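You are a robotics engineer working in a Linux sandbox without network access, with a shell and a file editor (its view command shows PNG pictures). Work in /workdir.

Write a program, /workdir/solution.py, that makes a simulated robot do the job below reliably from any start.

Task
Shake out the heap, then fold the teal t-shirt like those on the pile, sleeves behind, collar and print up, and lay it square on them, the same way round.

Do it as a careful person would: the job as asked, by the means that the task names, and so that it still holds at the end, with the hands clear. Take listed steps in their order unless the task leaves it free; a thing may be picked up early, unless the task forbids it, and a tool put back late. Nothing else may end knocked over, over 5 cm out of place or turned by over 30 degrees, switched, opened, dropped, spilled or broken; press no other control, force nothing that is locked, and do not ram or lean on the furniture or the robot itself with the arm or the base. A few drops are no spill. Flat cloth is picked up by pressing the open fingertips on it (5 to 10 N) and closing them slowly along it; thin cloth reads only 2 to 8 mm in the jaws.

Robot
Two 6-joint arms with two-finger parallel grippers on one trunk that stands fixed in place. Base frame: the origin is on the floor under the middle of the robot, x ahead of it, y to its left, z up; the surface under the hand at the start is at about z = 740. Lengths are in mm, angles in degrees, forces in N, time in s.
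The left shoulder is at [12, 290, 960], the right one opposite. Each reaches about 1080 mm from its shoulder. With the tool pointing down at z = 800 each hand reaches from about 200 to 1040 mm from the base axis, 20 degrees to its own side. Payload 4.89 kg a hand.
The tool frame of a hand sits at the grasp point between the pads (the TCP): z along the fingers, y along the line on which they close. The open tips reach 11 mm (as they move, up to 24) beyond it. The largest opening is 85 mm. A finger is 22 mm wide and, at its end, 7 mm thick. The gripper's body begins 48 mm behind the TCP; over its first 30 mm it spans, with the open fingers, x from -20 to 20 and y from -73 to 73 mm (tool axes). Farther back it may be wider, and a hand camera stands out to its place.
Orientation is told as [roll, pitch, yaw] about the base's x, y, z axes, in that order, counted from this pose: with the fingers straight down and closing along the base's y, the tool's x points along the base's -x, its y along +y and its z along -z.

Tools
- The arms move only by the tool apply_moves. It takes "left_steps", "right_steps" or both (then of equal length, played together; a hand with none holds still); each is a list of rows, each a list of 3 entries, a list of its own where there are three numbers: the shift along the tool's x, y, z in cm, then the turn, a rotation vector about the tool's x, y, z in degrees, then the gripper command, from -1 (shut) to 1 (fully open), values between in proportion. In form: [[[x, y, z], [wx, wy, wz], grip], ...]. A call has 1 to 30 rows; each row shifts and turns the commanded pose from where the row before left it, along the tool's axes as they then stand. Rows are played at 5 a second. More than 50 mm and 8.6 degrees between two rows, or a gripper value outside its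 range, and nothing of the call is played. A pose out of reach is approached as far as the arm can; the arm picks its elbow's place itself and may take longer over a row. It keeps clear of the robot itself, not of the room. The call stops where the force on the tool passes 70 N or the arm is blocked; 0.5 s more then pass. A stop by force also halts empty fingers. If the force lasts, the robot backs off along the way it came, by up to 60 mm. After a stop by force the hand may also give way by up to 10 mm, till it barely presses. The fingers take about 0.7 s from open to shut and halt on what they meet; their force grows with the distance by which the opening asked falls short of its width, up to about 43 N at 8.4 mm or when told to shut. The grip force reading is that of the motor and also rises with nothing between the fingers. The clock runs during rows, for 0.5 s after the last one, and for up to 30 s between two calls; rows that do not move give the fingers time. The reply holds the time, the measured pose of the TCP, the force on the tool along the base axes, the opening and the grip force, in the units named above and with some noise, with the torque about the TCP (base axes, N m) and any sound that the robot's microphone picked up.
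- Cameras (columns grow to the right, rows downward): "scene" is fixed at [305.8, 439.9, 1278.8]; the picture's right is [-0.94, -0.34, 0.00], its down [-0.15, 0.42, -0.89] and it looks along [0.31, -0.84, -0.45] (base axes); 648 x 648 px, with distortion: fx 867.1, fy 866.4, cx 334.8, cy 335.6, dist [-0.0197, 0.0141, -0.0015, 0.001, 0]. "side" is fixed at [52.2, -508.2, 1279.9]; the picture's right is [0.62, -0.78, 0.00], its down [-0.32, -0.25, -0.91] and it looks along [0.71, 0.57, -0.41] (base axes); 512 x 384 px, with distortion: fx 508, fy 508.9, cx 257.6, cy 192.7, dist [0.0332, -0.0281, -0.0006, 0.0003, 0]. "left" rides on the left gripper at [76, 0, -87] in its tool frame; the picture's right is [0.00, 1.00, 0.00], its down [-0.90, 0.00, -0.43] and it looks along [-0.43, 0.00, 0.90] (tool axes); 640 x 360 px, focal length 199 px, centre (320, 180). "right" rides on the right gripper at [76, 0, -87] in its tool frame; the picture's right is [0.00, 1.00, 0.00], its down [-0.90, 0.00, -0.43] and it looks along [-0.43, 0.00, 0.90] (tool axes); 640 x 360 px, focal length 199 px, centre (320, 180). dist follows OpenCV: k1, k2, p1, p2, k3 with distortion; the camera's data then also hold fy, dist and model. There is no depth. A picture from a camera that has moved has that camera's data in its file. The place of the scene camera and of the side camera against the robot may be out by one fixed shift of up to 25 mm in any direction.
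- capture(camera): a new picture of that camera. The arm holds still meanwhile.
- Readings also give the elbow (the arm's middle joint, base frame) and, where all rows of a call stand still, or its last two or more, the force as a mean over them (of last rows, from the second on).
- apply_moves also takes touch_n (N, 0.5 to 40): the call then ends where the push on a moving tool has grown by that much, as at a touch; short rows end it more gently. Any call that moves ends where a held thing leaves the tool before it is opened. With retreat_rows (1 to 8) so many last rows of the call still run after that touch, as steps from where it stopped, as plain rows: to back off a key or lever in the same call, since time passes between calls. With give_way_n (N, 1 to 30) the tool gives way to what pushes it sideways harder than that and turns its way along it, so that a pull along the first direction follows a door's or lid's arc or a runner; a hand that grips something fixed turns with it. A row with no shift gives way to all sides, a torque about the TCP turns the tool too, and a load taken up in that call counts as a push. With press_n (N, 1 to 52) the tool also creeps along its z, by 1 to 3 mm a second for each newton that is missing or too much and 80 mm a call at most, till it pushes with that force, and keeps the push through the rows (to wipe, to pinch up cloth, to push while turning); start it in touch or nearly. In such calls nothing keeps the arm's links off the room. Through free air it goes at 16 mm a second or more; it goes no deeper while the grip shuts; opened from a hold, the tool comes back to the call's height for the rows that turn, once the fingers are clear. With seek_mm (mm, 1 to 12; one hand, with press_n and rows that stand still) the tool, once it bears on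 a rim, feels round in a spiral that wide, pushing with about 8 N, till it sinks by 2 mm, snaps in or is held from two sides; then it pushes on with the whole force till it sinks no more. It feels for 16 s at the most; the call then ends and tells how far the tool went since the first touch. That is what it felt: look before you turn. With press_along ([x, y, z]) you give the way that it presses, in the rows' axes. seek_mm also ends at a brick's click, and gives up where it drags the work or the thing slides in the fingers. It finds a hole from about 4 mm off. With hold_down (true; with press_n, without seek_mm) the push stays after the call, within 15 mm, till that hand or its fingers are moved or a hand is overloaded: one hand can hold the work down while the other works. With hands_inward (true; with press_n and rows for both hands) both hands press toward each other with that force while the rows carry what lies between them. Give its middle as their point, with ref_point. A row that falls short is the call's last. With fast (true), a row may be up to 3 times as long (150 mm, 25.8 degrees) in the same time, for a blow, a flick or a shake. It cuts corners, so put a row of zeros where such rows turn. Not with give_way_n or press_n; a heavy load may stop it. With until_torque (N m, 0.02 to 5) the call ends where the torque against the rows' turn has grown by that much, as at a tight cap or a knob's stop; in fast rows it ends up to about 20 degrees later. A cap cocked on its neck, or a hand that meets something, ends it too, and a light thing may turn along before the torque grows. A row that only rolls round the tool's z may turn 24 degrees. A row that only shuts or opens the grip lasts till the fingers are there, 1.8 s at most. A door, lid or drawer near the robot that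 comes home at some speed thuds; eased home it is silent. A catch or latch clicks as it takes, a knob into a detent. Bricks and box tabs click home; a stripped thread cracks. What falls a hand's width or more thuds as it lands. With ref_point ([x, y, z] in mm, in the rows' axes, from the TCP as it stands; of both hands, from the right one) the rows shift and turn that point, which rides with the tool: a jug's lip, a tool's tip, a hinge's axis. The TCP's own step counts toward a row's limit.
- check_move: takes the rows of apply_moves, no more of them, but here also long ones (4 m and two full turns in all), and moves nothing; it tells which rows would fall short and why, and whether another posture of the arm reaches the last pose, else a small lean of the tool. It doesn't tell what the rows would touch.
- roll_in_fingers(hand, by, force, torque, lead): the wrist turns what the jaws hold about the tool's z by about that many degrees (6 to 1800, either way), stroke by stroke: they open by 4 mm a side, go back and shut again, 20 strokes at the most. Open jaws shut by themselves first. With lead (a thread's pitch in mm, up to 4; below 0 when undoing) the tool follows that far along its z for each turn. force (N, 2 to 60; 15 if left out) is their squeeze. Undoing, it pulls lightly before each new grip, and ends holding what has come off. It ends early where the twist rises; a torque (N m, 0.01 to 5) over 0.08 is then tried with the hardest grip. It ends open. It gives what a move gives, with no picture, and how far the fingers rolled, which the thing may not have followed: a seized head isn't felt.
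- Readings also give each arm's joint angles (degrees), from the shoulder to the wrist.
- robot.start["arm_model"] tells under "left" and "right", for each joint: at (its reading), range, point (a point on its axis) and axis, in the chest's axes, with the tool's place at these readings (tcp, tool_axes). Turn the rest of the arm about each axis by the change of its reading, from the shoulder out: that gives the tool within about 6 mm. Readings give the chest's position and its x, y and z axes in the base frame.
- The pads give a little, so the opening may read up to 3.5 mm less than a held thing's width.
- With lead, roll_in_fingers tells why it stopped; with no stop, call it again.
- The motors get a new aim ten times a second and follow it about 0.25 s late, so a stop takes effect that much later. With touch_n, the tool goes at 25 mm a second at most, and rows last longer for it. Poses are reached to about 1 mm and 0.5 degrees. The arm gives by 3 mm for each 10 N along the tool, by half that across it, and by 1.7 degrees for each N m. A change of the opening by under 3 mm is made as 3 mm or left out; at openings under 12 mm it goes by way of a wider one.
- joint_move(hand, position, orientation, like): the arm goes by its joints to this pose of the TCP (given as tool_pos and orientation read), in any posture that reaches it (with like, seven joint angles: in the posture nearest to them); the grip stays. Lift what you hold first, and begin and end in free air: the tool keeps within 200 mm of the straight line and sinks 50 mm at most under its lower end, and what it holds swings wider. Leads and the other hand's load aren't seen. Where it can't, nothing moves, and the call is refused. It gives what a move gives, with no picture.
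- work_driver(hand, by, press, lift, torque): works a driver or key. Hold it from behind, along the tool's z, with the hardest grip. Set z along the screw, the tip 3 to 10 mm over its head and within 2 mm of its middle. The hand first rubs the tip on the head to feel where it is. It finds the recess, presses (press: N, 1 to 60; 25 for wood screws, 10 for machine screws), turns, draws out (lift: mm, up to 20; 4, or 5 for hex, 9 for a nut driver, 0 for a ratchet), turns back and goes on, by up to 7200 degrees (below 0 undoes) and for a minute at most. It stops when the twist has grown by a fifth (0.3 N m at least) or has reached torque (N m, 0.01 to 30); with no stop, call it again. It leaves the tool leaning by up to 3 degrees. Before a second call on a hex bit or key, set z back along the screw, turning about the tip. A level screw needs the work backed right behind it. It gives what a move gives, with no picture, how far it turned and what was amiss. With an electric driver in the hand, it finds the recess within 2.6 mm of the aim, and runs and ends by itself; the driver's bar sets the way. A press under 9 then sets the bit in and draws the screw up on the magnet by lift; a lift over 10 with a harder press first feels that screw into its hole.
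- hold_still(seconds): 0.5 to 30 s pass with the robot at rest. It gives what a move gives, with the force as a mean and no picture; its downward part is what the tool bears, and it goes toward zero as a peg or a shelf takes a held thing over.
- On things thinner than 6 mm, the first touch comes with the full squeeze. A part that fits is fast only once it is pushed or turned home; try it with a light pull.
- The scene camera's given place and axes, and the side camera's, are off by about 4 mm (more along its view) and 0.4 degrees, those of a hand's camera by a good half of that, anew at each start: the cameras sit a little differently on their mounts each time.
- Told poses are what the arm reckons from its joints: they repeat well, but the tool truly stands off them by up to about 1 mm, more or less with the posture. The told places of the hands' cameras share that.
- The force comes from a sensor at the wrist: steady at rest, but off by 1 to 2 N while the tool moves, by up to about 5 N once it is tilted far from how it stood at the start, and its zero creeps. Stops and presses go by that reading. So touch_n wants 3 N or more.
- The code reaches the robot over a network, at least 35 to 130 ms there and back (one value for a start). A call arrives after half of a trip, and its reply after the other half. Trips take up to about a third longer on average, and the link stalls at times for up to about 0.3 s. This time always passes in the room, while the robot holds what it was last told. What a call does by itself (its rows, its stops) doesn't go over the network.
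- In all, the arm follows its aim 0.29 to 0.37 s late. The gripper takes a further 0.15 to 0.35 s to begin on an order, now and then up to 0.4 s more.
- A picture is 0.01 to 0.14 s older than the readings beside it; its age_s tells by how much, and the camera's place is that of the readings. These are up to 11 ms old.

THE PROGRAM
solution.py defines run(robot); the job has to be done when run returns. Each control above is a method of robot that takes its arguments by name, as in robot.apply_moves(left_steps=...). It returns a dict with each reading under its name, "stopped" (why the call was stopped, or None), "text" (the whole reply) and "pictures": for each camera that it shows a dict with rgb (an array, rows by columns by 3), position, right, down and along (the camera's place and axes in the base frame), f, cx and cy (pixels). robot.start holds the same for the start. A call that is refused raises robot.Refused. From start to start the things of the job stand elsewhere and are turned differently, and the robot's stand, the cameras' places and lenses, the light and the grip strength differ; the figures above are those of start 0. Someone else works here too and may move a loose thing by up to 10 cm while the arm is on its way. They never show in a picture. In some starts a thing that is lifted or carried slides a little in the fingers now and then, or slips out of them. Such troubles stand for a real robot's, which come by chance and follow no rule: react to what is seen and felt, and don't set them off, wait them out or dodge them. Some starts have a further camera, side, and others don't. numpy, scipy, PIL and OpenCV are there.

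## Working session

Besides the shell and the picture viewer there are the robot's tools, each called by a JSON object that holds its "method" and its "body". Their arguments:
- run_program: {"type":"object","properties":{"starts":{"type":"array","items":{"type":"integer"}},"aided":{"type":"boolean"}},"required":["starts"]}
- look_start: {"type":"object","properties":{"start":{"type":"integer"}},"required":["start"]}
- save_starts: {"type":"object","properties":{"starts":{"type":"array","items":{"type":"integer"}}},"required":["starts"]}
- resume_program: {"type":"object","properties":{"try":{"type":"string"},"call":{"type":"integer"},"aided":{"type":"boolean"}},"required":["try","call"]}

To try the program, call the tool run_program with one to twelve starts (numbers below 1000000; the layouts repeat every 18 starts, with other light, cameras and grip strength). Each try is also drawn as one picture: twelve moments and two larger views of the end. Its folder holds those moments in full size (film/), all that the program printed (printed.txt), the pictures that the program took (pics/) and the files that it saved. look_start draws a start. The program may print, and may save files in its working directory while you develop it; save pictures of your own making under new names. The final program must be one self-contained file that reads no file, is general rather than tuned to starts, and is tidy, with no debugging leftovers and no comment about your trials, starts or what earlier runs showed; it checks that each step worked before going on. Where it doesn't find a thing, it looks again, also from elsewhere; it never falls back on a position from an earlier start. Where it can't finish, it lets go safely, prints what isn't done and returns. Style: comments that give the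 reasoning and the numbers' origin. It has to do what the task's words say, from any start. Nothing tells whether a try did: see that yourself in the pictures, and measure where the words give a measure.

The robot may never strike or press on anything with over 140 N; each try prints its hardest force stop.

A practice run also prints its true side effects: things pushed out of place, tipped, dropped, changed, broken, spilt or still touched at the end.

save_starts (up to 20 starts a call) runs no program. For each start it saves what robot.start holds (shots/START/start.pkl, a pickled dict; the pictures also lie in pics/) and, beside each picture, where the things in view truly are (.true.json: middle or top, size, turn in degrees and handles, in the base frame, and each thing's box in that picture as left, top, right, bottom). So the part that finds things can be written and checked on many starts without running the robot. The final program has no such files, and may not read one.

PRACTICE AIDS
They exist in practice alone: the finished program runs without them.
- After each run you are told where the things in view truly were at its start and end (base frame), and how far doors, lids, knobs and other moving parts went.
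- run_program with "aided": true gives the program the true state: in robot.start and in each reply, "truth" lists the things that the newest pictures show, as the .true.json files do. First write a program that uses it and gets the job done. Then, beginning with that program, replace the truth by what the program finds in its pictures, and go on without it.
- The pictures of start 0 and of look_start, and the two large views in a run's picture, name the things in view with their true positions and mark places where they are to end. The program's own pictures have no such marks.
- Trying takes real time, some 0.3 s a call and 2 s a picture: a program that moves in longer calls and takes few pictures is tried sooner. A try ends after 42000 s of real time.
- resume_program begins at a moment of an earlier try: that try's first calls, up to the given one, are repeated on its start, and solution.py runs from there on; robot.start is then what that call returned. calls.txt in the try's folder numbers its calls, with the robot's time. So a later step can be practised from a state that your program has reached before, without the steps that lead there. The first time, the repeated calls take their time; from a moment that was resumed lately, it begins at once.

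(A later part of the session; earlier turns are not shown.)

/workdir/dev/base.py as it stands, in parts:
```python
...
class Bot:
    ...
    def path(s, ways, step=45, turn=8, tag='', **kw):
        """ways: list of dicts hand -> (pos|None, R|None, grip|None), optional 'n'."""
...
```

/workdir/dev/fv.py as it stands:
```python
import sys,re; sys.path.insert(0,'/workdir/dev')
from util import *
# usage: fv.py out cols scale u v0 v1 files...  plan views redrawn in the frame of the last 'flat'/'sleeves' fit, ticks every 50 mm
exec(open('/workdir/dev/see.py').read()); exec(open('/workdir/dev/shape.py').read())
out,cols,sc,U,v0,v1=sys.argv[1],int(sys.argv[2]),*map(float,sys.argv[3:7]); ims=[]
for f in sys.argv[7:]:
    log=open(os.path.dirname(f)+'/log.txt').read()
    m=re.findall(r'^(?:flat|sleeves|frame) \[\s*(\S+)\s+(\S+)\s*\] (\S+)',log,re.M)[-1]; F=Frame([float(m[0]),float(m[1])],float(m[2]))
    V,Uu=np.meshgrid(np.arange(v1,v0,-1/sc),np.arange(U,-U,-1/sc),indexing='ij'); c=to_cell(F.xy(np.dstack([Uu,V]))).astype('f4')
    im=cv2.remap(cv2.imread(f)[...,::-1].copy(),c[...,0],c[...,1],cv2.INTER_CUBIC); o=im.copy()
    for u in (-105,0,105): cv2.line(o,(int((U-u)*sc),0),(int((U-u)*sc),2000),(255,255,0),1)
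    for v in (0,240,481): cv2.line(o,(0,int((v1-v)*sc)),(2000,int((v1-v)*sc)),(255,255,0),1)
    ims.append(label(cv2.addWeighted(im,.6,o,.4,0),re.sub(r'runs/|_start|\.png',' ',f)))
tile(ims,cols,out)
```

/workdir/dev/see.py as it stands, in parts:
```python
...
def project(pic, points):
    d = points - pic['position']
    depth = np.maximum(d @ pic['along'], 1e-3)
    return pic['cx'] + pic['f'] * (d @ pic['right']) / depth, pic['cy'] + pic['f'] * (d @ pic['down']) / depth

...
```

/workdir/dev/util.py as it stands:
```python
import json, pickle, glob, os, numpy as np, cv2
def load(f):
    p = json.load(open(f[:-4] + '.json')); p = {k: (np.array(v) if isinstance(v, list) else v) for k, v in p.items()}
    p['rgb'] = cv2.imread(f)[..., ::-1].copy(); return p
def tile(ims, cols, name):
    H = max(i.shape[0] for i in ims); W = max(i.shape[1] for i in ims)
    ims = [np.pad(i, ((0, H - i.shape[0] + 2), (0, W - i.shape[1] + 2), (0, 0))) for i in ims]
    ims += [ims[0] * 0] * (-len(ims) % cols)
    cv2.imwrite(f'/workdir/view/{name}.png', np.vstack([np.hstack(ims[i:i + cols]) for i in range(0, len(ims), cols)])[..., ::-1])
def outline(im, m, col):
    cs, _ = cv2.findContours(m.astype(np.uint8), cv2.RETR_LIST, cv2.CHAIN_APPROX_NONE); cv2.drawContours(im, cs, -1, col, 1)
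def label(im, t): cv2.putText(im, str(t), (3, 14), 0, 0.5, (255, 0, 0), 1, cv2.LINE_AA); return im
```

View /workdir/view/a.png

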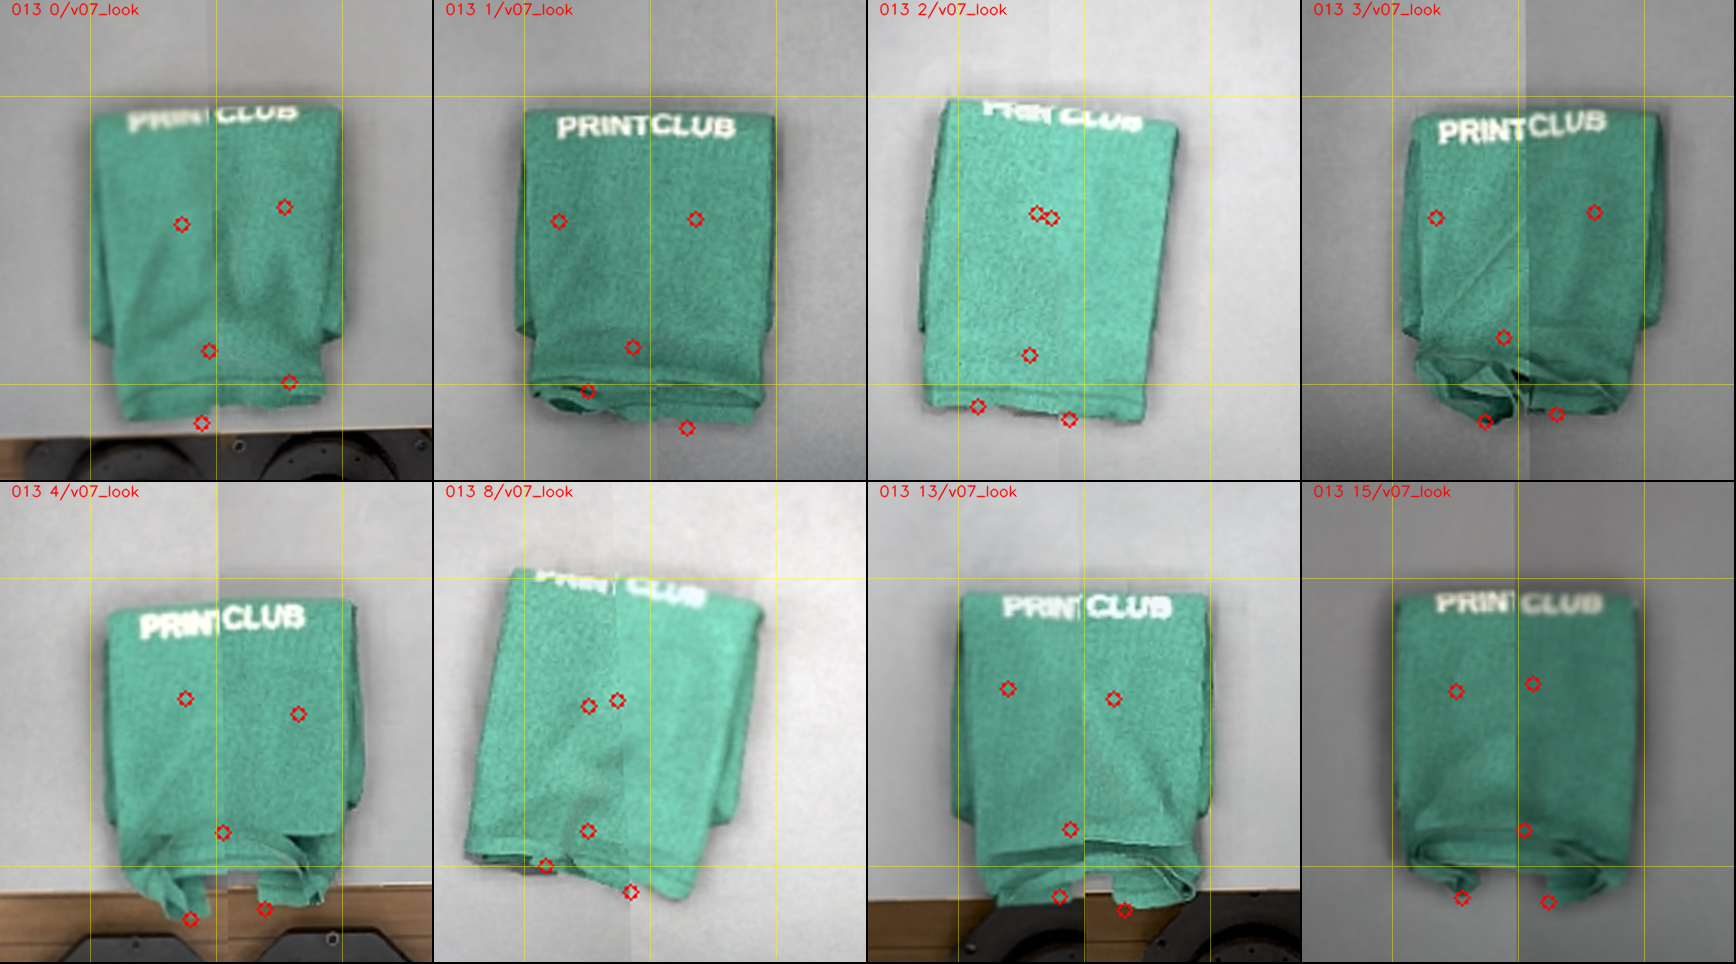

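```bash
cd /workdir; python3 dev/fv.py a 8 0.9 125 -60 520 $(for k in 0 1 2 8 3 4 13 15; do ls runs/013_start$k/v06_look.png; done) $(for k in 0 1 2 8 3 4 13 15; do ls runs/013_start$k/v07_look.png; done); for k in 0 4 15; do echo == $k; grep -v truth runs/013_start$k/log.txt | awk '/^side -1/{c++} c>=2' | head -22 | cut -c1-250; done
```

```text
== 0
side -1 edges {'sleeve': -106, 'hem': -99} lines {'hem': -73, 'sleeve': -104} [] L[102, 101, 100, 101, 98, 92] R[-106, -106, -104, -101, -93, -83] ends[[20, 8, 22, 6, 18], [490, 487, 488, 492, 484]] top 778.0 neck [ 3. 16.]
  [ 2442] t=120.3   | l [856, 76, 748] [0, 0, -91] F[-0.1, -0.5, 0.7] o40.0 | r [855, -68, 747] [0, 0, 89] F[-0.1, 0.0, 0.2] o40.3
  [ 2476] t=122.4 {'press_n': 7.0}  | l [857, 76, 744] [0, 0, -90] F[-0.1, -0.4, 6.5] o5.1 | r [855, -68, 743] [0, 0, 90] F[-1.6, -0.2, 7.3] o3.2
  [ 2533] t=126.0   | l [391, 82, 762] [30, 0, -91] F[0.4, -0.7, 0.1] o4.8 | r [390, -63, 763] [-30, 0, 89] F[0.9, 0.0, -0.2] o3.2
  [ 2561] t=128.1   | l [341, 80, 830] [30, 0, -91] F[0.7, -1.1, 0.0] o30.1 | r [339, -63, 829] [-30, 0, 90] F[0.9, 0.3, -0.7] o30.1
  [ 2563] t=130.0   | l [480, 299, 1120] [0, 0, 0] F[-0.3, -0.4, 0.4] o85.1 | r [482, -431, 1079] [0, 5, 0] F[-0.2, 0.4, -0.3] o85.1
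  pic right t=130.0 [[[351, 26, 742], [383, -48, 742], [530, -49, 750], [518, 38, 748]], [411, 18, 743]] 0.29 778.0
  [ 2565] t=132.4   | l [548, 147, 1130] [0, 5, 0] F[0.1, 0.0, 0.0] o85.1 | r [549, -134, 1129] [0, 5, 0] F[-0.5, -0.2, -0.5] o85.1
  pic left t=132.4 [[[351, 26, 742], [383, -48, 742], [530, -49, 750], [518, 38, 748]], [411, 18, 743]] 0.29 778.0
  pic right t=132.4 [[[351, 26, 742], [383, -48, 742], [530, -49, 750], [518, 38, 748]], [411, 18, 743]] 0.29 778.0
packet L[108, 107, 104, None, None, None] R[-102, -103, -102, None, None, None] ends[[-26, -26, -16, -17, -13], [226, 214, 220, 219, 227]] top 778.0 neck [10. 27.]
  [ 2587] t=135.2   | l [580, 81, 750] [0, 0, -91] F[0.3, -0.5, 1.3] o56.3 | r [585, -67, 749] [0, 0, 90] F[-0.2, 0.4, 1.0] o56.3
  [ 2751] t=139.3 {'press_n': 7.0}  | l [580, 81, 749] [0, 0, -90] F[-0.2, -1.6, 7.1] o9.3 | r [585, -67, 748] [0, 0, 90] F[0.0, 0.9, 6.6] o8.0
  [ 2826] t=141.2   | l [472, 82, 1046] [0, 0, -93] F[0.1, -0.8, -0.7] o9.0 | r [471, -64, 1046] [0, 0, 87] F[-0.4, 0.2, -0.9] o8.0
  [ 2933] t=144.5   | l [618, -338, 1025] [6, -18, -84] F[0.7, -1.9, -0.8] o9.0 | r [642, -483, 1025] [0, 0, 96] F[-0.5, 1.0, -0.3] o7.7
  pic right t=144.5 [[[593, -396, 824], [614, -459, 816], [638, -470, 972], [621, -387, 969]], [621, -410, 847]] 0.09 1057.0
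  pic scene t=144.5 [[[594, -396, 824], [615, -458, 816], [638, -470, 972], [621, -387, 969]], [622, -410, 847]] 0.09 1057.0
  [ 3013] t=146.8   | l [397, -375, 807] [2, -22, -83] F[2.6, -1.5, 3.4] o9.0 | r [420, -520, 806] [0, 0, 97] F[-0.2, 1.7, 1.0] o8.0
  [ 3072] t=148.5   | l [396, -375, 865] [1, -22, -83] F[0.8, 0.0, -0.2] o35.8 | r [420, -522, 864] [0, 0, 97] F[0.0, -0.2, -0.7] o35.5
  [ 3098] t=149.8   | l [457, -225, 950] [1, -22, -83] F[0.8, -0.1, 0.1] o35.8 | r [480, -520, 951] [0, 0, 97] F[-0.6, 0.2, -0.4] o35.8
  [ 3108] t=152.5   | l [481, 298, 1124] [0, 0, 0] F[0.6, -0.6, 0.0] o84.8 | r [483, -431, 1080] [0, 5, 0] F[-0.5, -0.1, -0.1] o85.1
  pic right t=152.5 [[[571, -400, 789], [585, -464, 793], [452, -504, 804], [432, -422, 803]], [558, -418, 800]] 0.25 815.0
== 4
side -1 edges {'sleeve': -113, 'hem': -98} lines {'hem': -75, 'sleeve': -107} [] L[95, 96, 94, 95, 90, 87] R[-115, -113, -108, -101, -96, -89] ends[[13, 2, 16, 7, 21], [485, 484, 488, 491, 495]] top 781.0 neck [ 1. 12.]
  [ 2435] t=125.8   | l [978, 79, 751] [0, -30, -74] F[0.3, -1.2, -0.3] o39.6 | r [984, -65, 751] [0, -27, 61] F[0.8, 0.1, 0.1] o39.6
  [ 2531] t=131.7 {'press_n': 7.0}  | l [979, 74, 749] [0, -30, -74] F[-0.6, -0.7, 8.1] o3.6 | r [986, -62, 748] [0, -28, 61] F[-0.2, 0.5, 8.4] o4.0
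  [ 2624] t=135.4   | l [528, 73, 763] [24, -34, -82] F[1.9, -1.9, 0.6] o3.6 | r [529, -70, 763] [-16, -34, 66] F[1.7, 0.7, 0.9] o4.0
  [ 2669] t=137.6   | l [478, 72, 829] [25, -35, -82] F[1.7, -1.3, -0.5] o30.4 | r [480, -73, 830] [-16, -35, 66] F[0.8, 0.5, 0.6] o30.0
  [ 2676] t=140.4   | l [481, 299, 1120] [0, 0, 0] F[0.0, -0.4, -0.1] o84.8 | r [642, -522, 1079] [0, 5, 0] F[0.3, 0.3, 0.0] o85.2
  pic right t=140.4 [[[468, 34, 738], [477, -28, 744], [638, -58, 753], [652, 37, 749]], [540, 6, 742]] 0.29 780.0
  [ 2678] t=143.0   | l [676, 143, 1132] [0, 5, 0] F[-0.1, 0.2, -0.2] o84.8 | r [678, -139, 1131] [0, 5, 0] F[0.8, -0.2, -0.1] o85.2
  pic left t=143.0 [[[468, 34, 738], [477, -28, 744], [638, -58, 753], [652, 37, 749]], [540, 6, 742]] 0.29 780.0
  pic right t=143.0 [[[468, 34, 738], [477, -28, 744], [638, -58, 753], [652, 37, 749]], [540, 6, 742]] 0.29 780.0
packet L[101, 100, 95, None, None, None] R[-105, -110, -107, None, None, None] ends[[-14, -35, -2, -32, -21], [215, 193, 196, 198, 219]] top 780.0 neck [ 5. 29.]
  [ 2718] t=146.7   | l [694, 74, 750] [0, 0, -89] F[-0.1, -0.4, 1.3] o50.0 | r [703, -74, 751] [0, 0, 91] F[1.1, -0.6, 1.1] o50.4
  [ 2869] t=150.7 {'press_n': 7.0}  | l [695, 73, 750] [0, 0, -89] F[1.2, -1.8, 7.8] o7.6 | r [702, -73, 748] [0, 0, 91] F[-0.9, -0.5, 7.5] o9.6
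  [ 2930] t=152.6   | l [580, 72, 1045] [0, 0, -92] F[0.4, -1.0, -0.5] o7.2 | r [581, -77, 1046] [0, 0, 89] F[0.6, 1.1, 0.2] o9.6
  [ 3013] t=155.8   | l [777, -427, 1023] [55, -51, -111] F[3.6, -2.3, -0.7] o6.4 | r [802, -574, 1022] [0, 0, 97] F[-0.4, 1.1, -0.2] o9.6
  pic right t=155.8 [[[783, -452, 801], [790, -566, 799], [794, -561, 955], [784, -467, 942]], [807, -517, 843]] 0.09 1047.0
  pic scene t=155.8 [[[782, -450, 801], [790, -565, 799], [794, -561, 956], [785, -466, 942]], [808, -516, 843]] 0.09 1048.0
  [ 3091] t=158.4   | l [556, -469, 807] [4, -27, -83] F[1.6, -1.1, 1.3] o6.0 | r [580, -612, 806] [0, 0, 98] F[1.3, 0.8, 1.9] o9.6
  [ 3123] t=159.8   | l [556, -469, 866] [4, -28, -84] F[0.9, -1.0, -0.1] o50.0 | r [580, -612, 866] [0, 0, 98] F[0.5, 0.5, 0.0] o49.6
  [ 3136] t=161.0   | l [615, -318, 950] [1, -22, -82] F[0.3, -1.1, -0.4] o50.0 | r [640, -612, 950] [0, 0, 98] F[-0.9, 0.1, 1.0] o49.6
  [ 3138] t=164.1   | l [483, 300, 1121] [0, 0, 0] F[-0.5, -0.2, 0.3] o85.2 | r [642, -523, 1080] [0, 5, 0] F[-0.2, 0.2, -0.3] o84.8
  pic right t=164.1 [[[745, -432, 796], [768, -564, 801], [634, -587, 794], [633, -494, 787]], [730, -521, 792]] 0.29 825.0
== 15
side -1 edges {'sleeve': -95, 'hem': -95} lines {'hem': -71, 'sleeve': -100} [] L[99, 99, 100, 104, 103, 99] R[-93, -95, -98, -100, -95, -87] ends[[17, 3, 14, 4, 14], [487, 483, 484, 488, 490]] top 774.0 neck [-5. 18.]
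  [ 2451] t=133.7   | l [848, 97, 748] [0, 0, -90] F[-0.8, -0.6, 0.4] o40.8 | r [853, -49, 747] [0, 0, 90] F[0.1, -0.1, 0.4] o39.6
  [ 2593] t=139.9 {'press_n': 7.0}  | l [848, 96, 745] [0, 0, -90] F[-2.2, -0.6, 7.0] o6.4 | r [853, -49, 743] [0, 0, 90] F[-0.7, -0.3, 7.2] o4.0
  [ 2702] t=144.2   | l [398, 93, 763] [42, 0, -90] F[0.7, 2.3, 0.2] o5.2 | r [398, -50, 763] [-42, 0, 90] F[-0.3, -2.1, 1.1] o4.0
  [ 2759] t=146.4   | l [347, 95, 829] [42, 0, -90] F[0.5, 3.2, -0.7] o30.4 | r [347, -49, 831] [-42, 0, 90] F[-0.7, -1.6, 0.0] o30.0
  [ 2764] t=148.6   | l [481, 299, 1121] [0, 0, 0] F[-0.3, 0.9, -0.4] o85.2 | r [394, -386, 1081] [0, 5, 0] F[0.3, 0.4, -0.5] o85.2
  pic right t=148.6 [[[356, 69, 745], [353, -4, 745], [528, 71, 750], [534, 7, 749]], [412, 17, 744]] 0.28 776.0
  [ 2766] t=150.3   | l [548, 163, 1129] [1, 5, 0] F[-1.0, 0.4, 0.1] o85.2 | r [547, -117, 1130] [0, 5, 0] F[0.2, 0.4, -0.2] o85.2
  pic left t=150.3 [[[356, 69, 745], [353, -4, 745], [528, 71, 750], [534, 7, 749]], [412, 17, 744]] 0.28 776.0
  pic right t=150.3 [[[356, 69, 745], [353, -4, 745], [528, 71, 750], [534, 7, 749]], [412, 17, 744]] 0.28 776.0
packet L[97, 99, 97, None, None, None] R[-97, -101, -101, None, None, None] ends[[-4, -18, -2, -28, -18], [224, 212, 212, 208, 224]] top 776.0 neck [-6. 30.]
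  [ 2787] t=153.3   | l [585, 95, 751] [0, 0, -90] F[-0.4, 0.0, 1.2] o50.1 | r [583, -51, 752] [0, 0, 90] F[0.1, 0.3, 0.8] o49.7
  [ 2934] t=157.6 {'press_n': 7.0}  | l [586, 94, 749] [0, 0, -90] F[0.1, -1.6, 8.7] o8.5 | r [584, -50, 749] [0, 0, 90] F[1.5, 2.2, 6.5] o6.8
  [ 2997] t=159.6   | l [465, 94, 1046] [0, 0, -90] F[-0.8, -0.6, -1.4] o7.5 | r [464, -50, 1046] [0, 0, 91] F[-0.2, -0.2, -0.7] o6.4
  [ 3069] t=162.8   | l [543, -314, 1024] [0, -10, -88] F[-0.5, -0.6, -1.0] o7.5 | r [546, -458, 1026] [0, 0, 92] F[-0.3, 0.6, -0.4] o6.4
  pic right t=162.8 [[[533, -316, 806], [539, -493, 804], [534, -377, 884], [547, -413, 943]], [561, -381, 821]] 0.09 1051.0
  pic scene t=162.8 [[[532, -316, 806], [538, -493, 804], [533, -377, 884], [547, -413, 943]], [561, -381, 821]] 0.09 1051.0
  [ 3126] t=165.3   | l [316, -317, 806] [0, -22, -88] F[2.0, -0.1, 3.1] o8.1 | r [319, -460, 806] [0, 0, 92] F[0.5, 0.1, 0.4] o6.4
  [ 3155] t=166.8   | l [316, -317, 865] [-1, -22, -88] F[-0.2, -0.2, 1.0] o36.0 | r [318, -459, 866] [0, 0, 92] F[-0.3, 0.2, -0.5] o36.4
  [ 3161] t=168.2   | l [376, -167, 950] [0, -22, -88] F[-0.7, -0.2, 1.2] o36.0 | r [379, -459, 950] [0, 0, 92] F[-0.4, 0.0, -0.7] o36.4
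  [ 3162] t=170.2   | l [480, 298, 1122] [0, 0, 0] F[-0.5, -1.0, -0.7] o85.2 | r [393, -388, 1081] [0, 4, 0] F[0.1, 0.3, -0.7] o84.8
  pic right t=170.2 [[[509, -321, 791], [511, -501, 760], [443, -371, 792], [392, -414, 790]], [513, -373, 788]] 0.27 826.0
```

View /workdir/view/a.png

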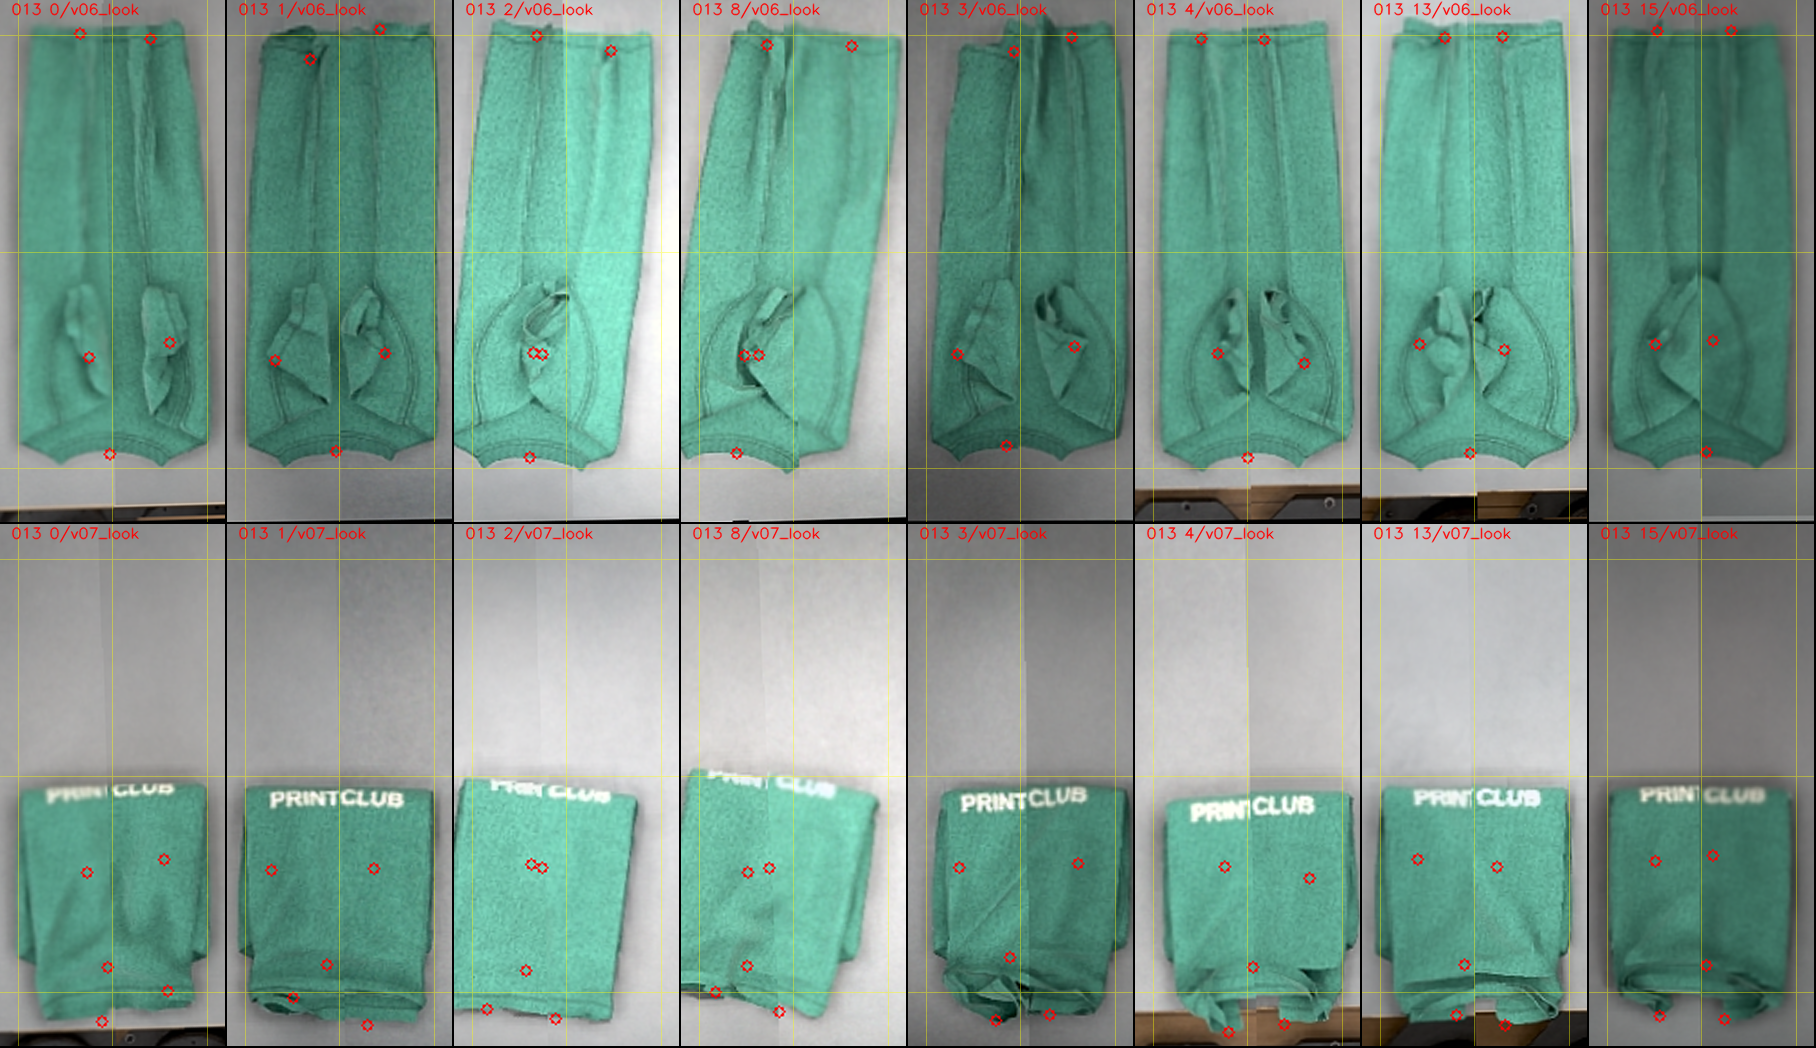

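```bash
cd /workdir; ls runs/013_start1/pics | grep png | tr '\n' ' '; cat dev/util.py dev/pv.py; cat > dev/hv.py <<'E'
import sys,re; sys.path.insert(0,'/workdir/dev')
from pv import *
# usage: hv.py cols rundirs...  hanging packet over the pile: scene crop | right hand picture
ims=[]
for d in sys.argv[2:]:
    sc=sorted(glob.glob(d+'/pics/*_scene.png'))
    log=open(d+'/log.txt').read()
    m=re.findall(r"^  pic scene t=\S+ (\[.*\]) \S+ \S+$",log,re.M)
    k=1 if len(sc)>1 else 0
    k=[i for i,x in enumerate(m) if 780<eval(x)[1][2]<900][0]
    neck=np.array(eval(m[k])[1],float)+[0,0,60]
    sc=[s for s in sc if '000_' not in s]
    p=load(sc[k]); u,v=project(p,neck[None]); M=np.array([[1.2,0,221-1.2*u[0]],[0,1.2,221-1.2*v[0]]])
    ims.append(label(cv2.warpAffine(p['rgb'],M,(442,442),flags=cv2.INTER_CUBIC),d[5:]))
tile(ims,int(sys.argv[1]),'a')
E
python3 dev/hv.py 4 runs/013_start{0,1,2,3,4,8,13,15}
```

```text
000_left.png 000_right.png 000_scene.png 000_side.png 002_left.png 003_right.png 005_right.png 009_right.png 018_left.png 029_left.png 030_right.png 038_left.png 039_scene.png 045_left.png 046_right.png 061_left.png 062_right.png 078_left.png 079_right.png 086_right.png 088_left.png 089_right.png 096_right.png 097_scene.png 103_right.png 104_scene.png 106_right.png 108_right.png 121_right.png 122_scene.png 124_right.png 126_right.png import json, pickle, glob, os, numpy as np, cv2
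def load(f):
    p = json.load(open(f[:-4] + '.json')); p = {k: (np.array(v) if isinstance(v, list) else v) for k, v in p.items()}
    p['rgb'] = cv2.imread(f)[..., ::-1].copy(); return p
def tile(ims, cols, name):
    H = max(i.shape[0] for i in ims); W = max(i.shape[1] for i in ims)
    ims = [np.pad(i, ((0, H - i.shape[0] + 2), (0, W - i.shape[1] + 2), (0, 0))) for i in ims]
    ims += [ims[0] * 0] * (-len(ims) % cols)
    cv2.imwrite(f'/workdir/view/{name}.png', np.vstack([np.hstack(ims[i:i + cols]) for i in range(0, len(ims), cols)])[..., ::-1])
def outline(im, m, col):
    cs, _ = cv2.findContours(m.astype(np.uint8), cv2.RETR_LIST, cv2.CHAIN_APPROX_NONE); cv2.drawContours(im, cs, -1, col, 1)
def label(im, t): cv2.putText(im, str(t), (3, 14), 0, 0.5, (255, 0, 0), 1, cv2.LINE_AA); return im
import sys,re; sys.path.insert(0,'/workdir/dev')
from util import *
exec(open('/workdir/dev/see.py').read()); exec(open('/workdir/dev/shape.py').read())
def plan(f, F, z, sc=1.6, R=170):
    pic = load(f); V,U=np.meshgrid(np.arange(R,-R,-1/sc),np.arange(R,-R,-1/sc),indexing='ij')
    xy=F.xy(np.dstack([U,V])); u,v=project(pic,np.dstack([xy,np.full(U.shape,z)]))
    im=cv2.remap(pic['rgb'],u.astype('f4'),v.astype('f4'),cv2.INTER_CUBIC); o=im.copy()
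    for g,c in ((0,(255,255,0)),(25,(255,0,0))):
        cv2.rectangle(o,(int((R-107.5-g)*sc),int((R-122-g)*sc)),(int((R+107.5+g)*sc),int((R+122+g)*sc)),c,1)
    return cv2.addWeighted(im,.5,o,.5,0)
if __name__=='__main__':
    F=Frame((457,-426),-17)
    tile([plan('runs/008_start3/pics/005_right.png',F,779),plan('runs/009_start3/pics/091_right.png',F,792),plan('runs/009_start3/pics/091_right.png',F,805)],3,'a')
```

View /workdir/view/a.png

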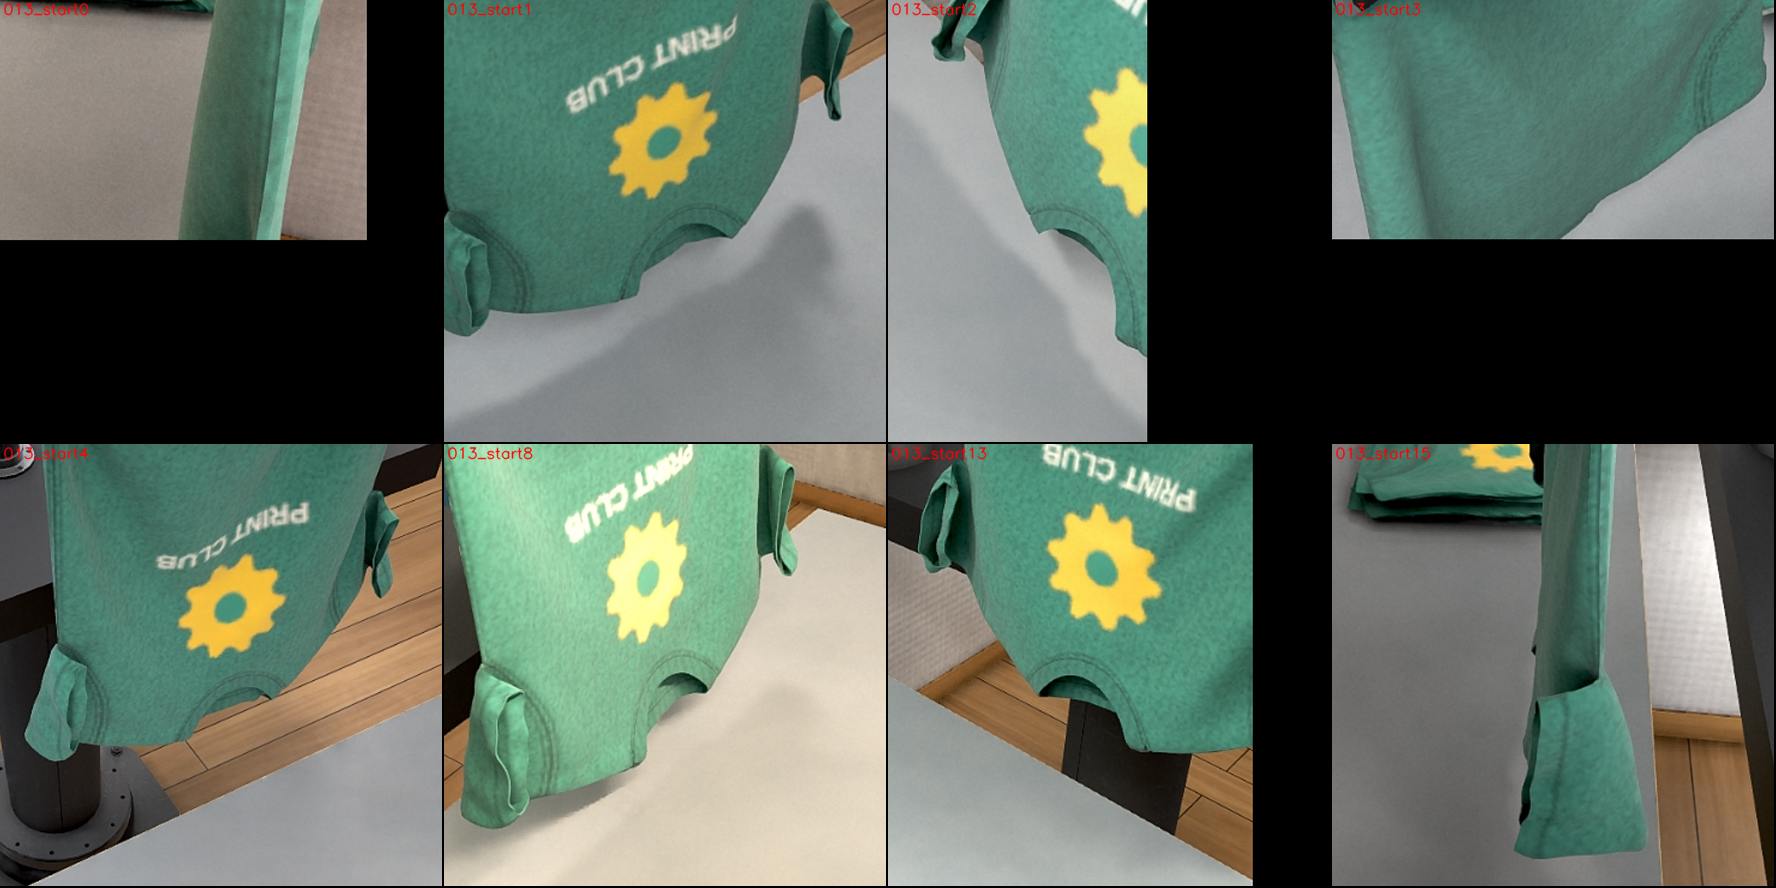

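```bash
cd /workdir; sed -i 's/if 780<eval(x)\[1\]\[2\]<900\]\[0\]/if 780<eval(x)[1][2]<900 and eval(x)[0][2][2]>860 and eval(x)[0][0][2]<900][0]/' dev/hv.py; python3 dev/hv.py 4 runs/013_start{0,1,2,3,4,8,13,15}
```

```text
(no output)
```

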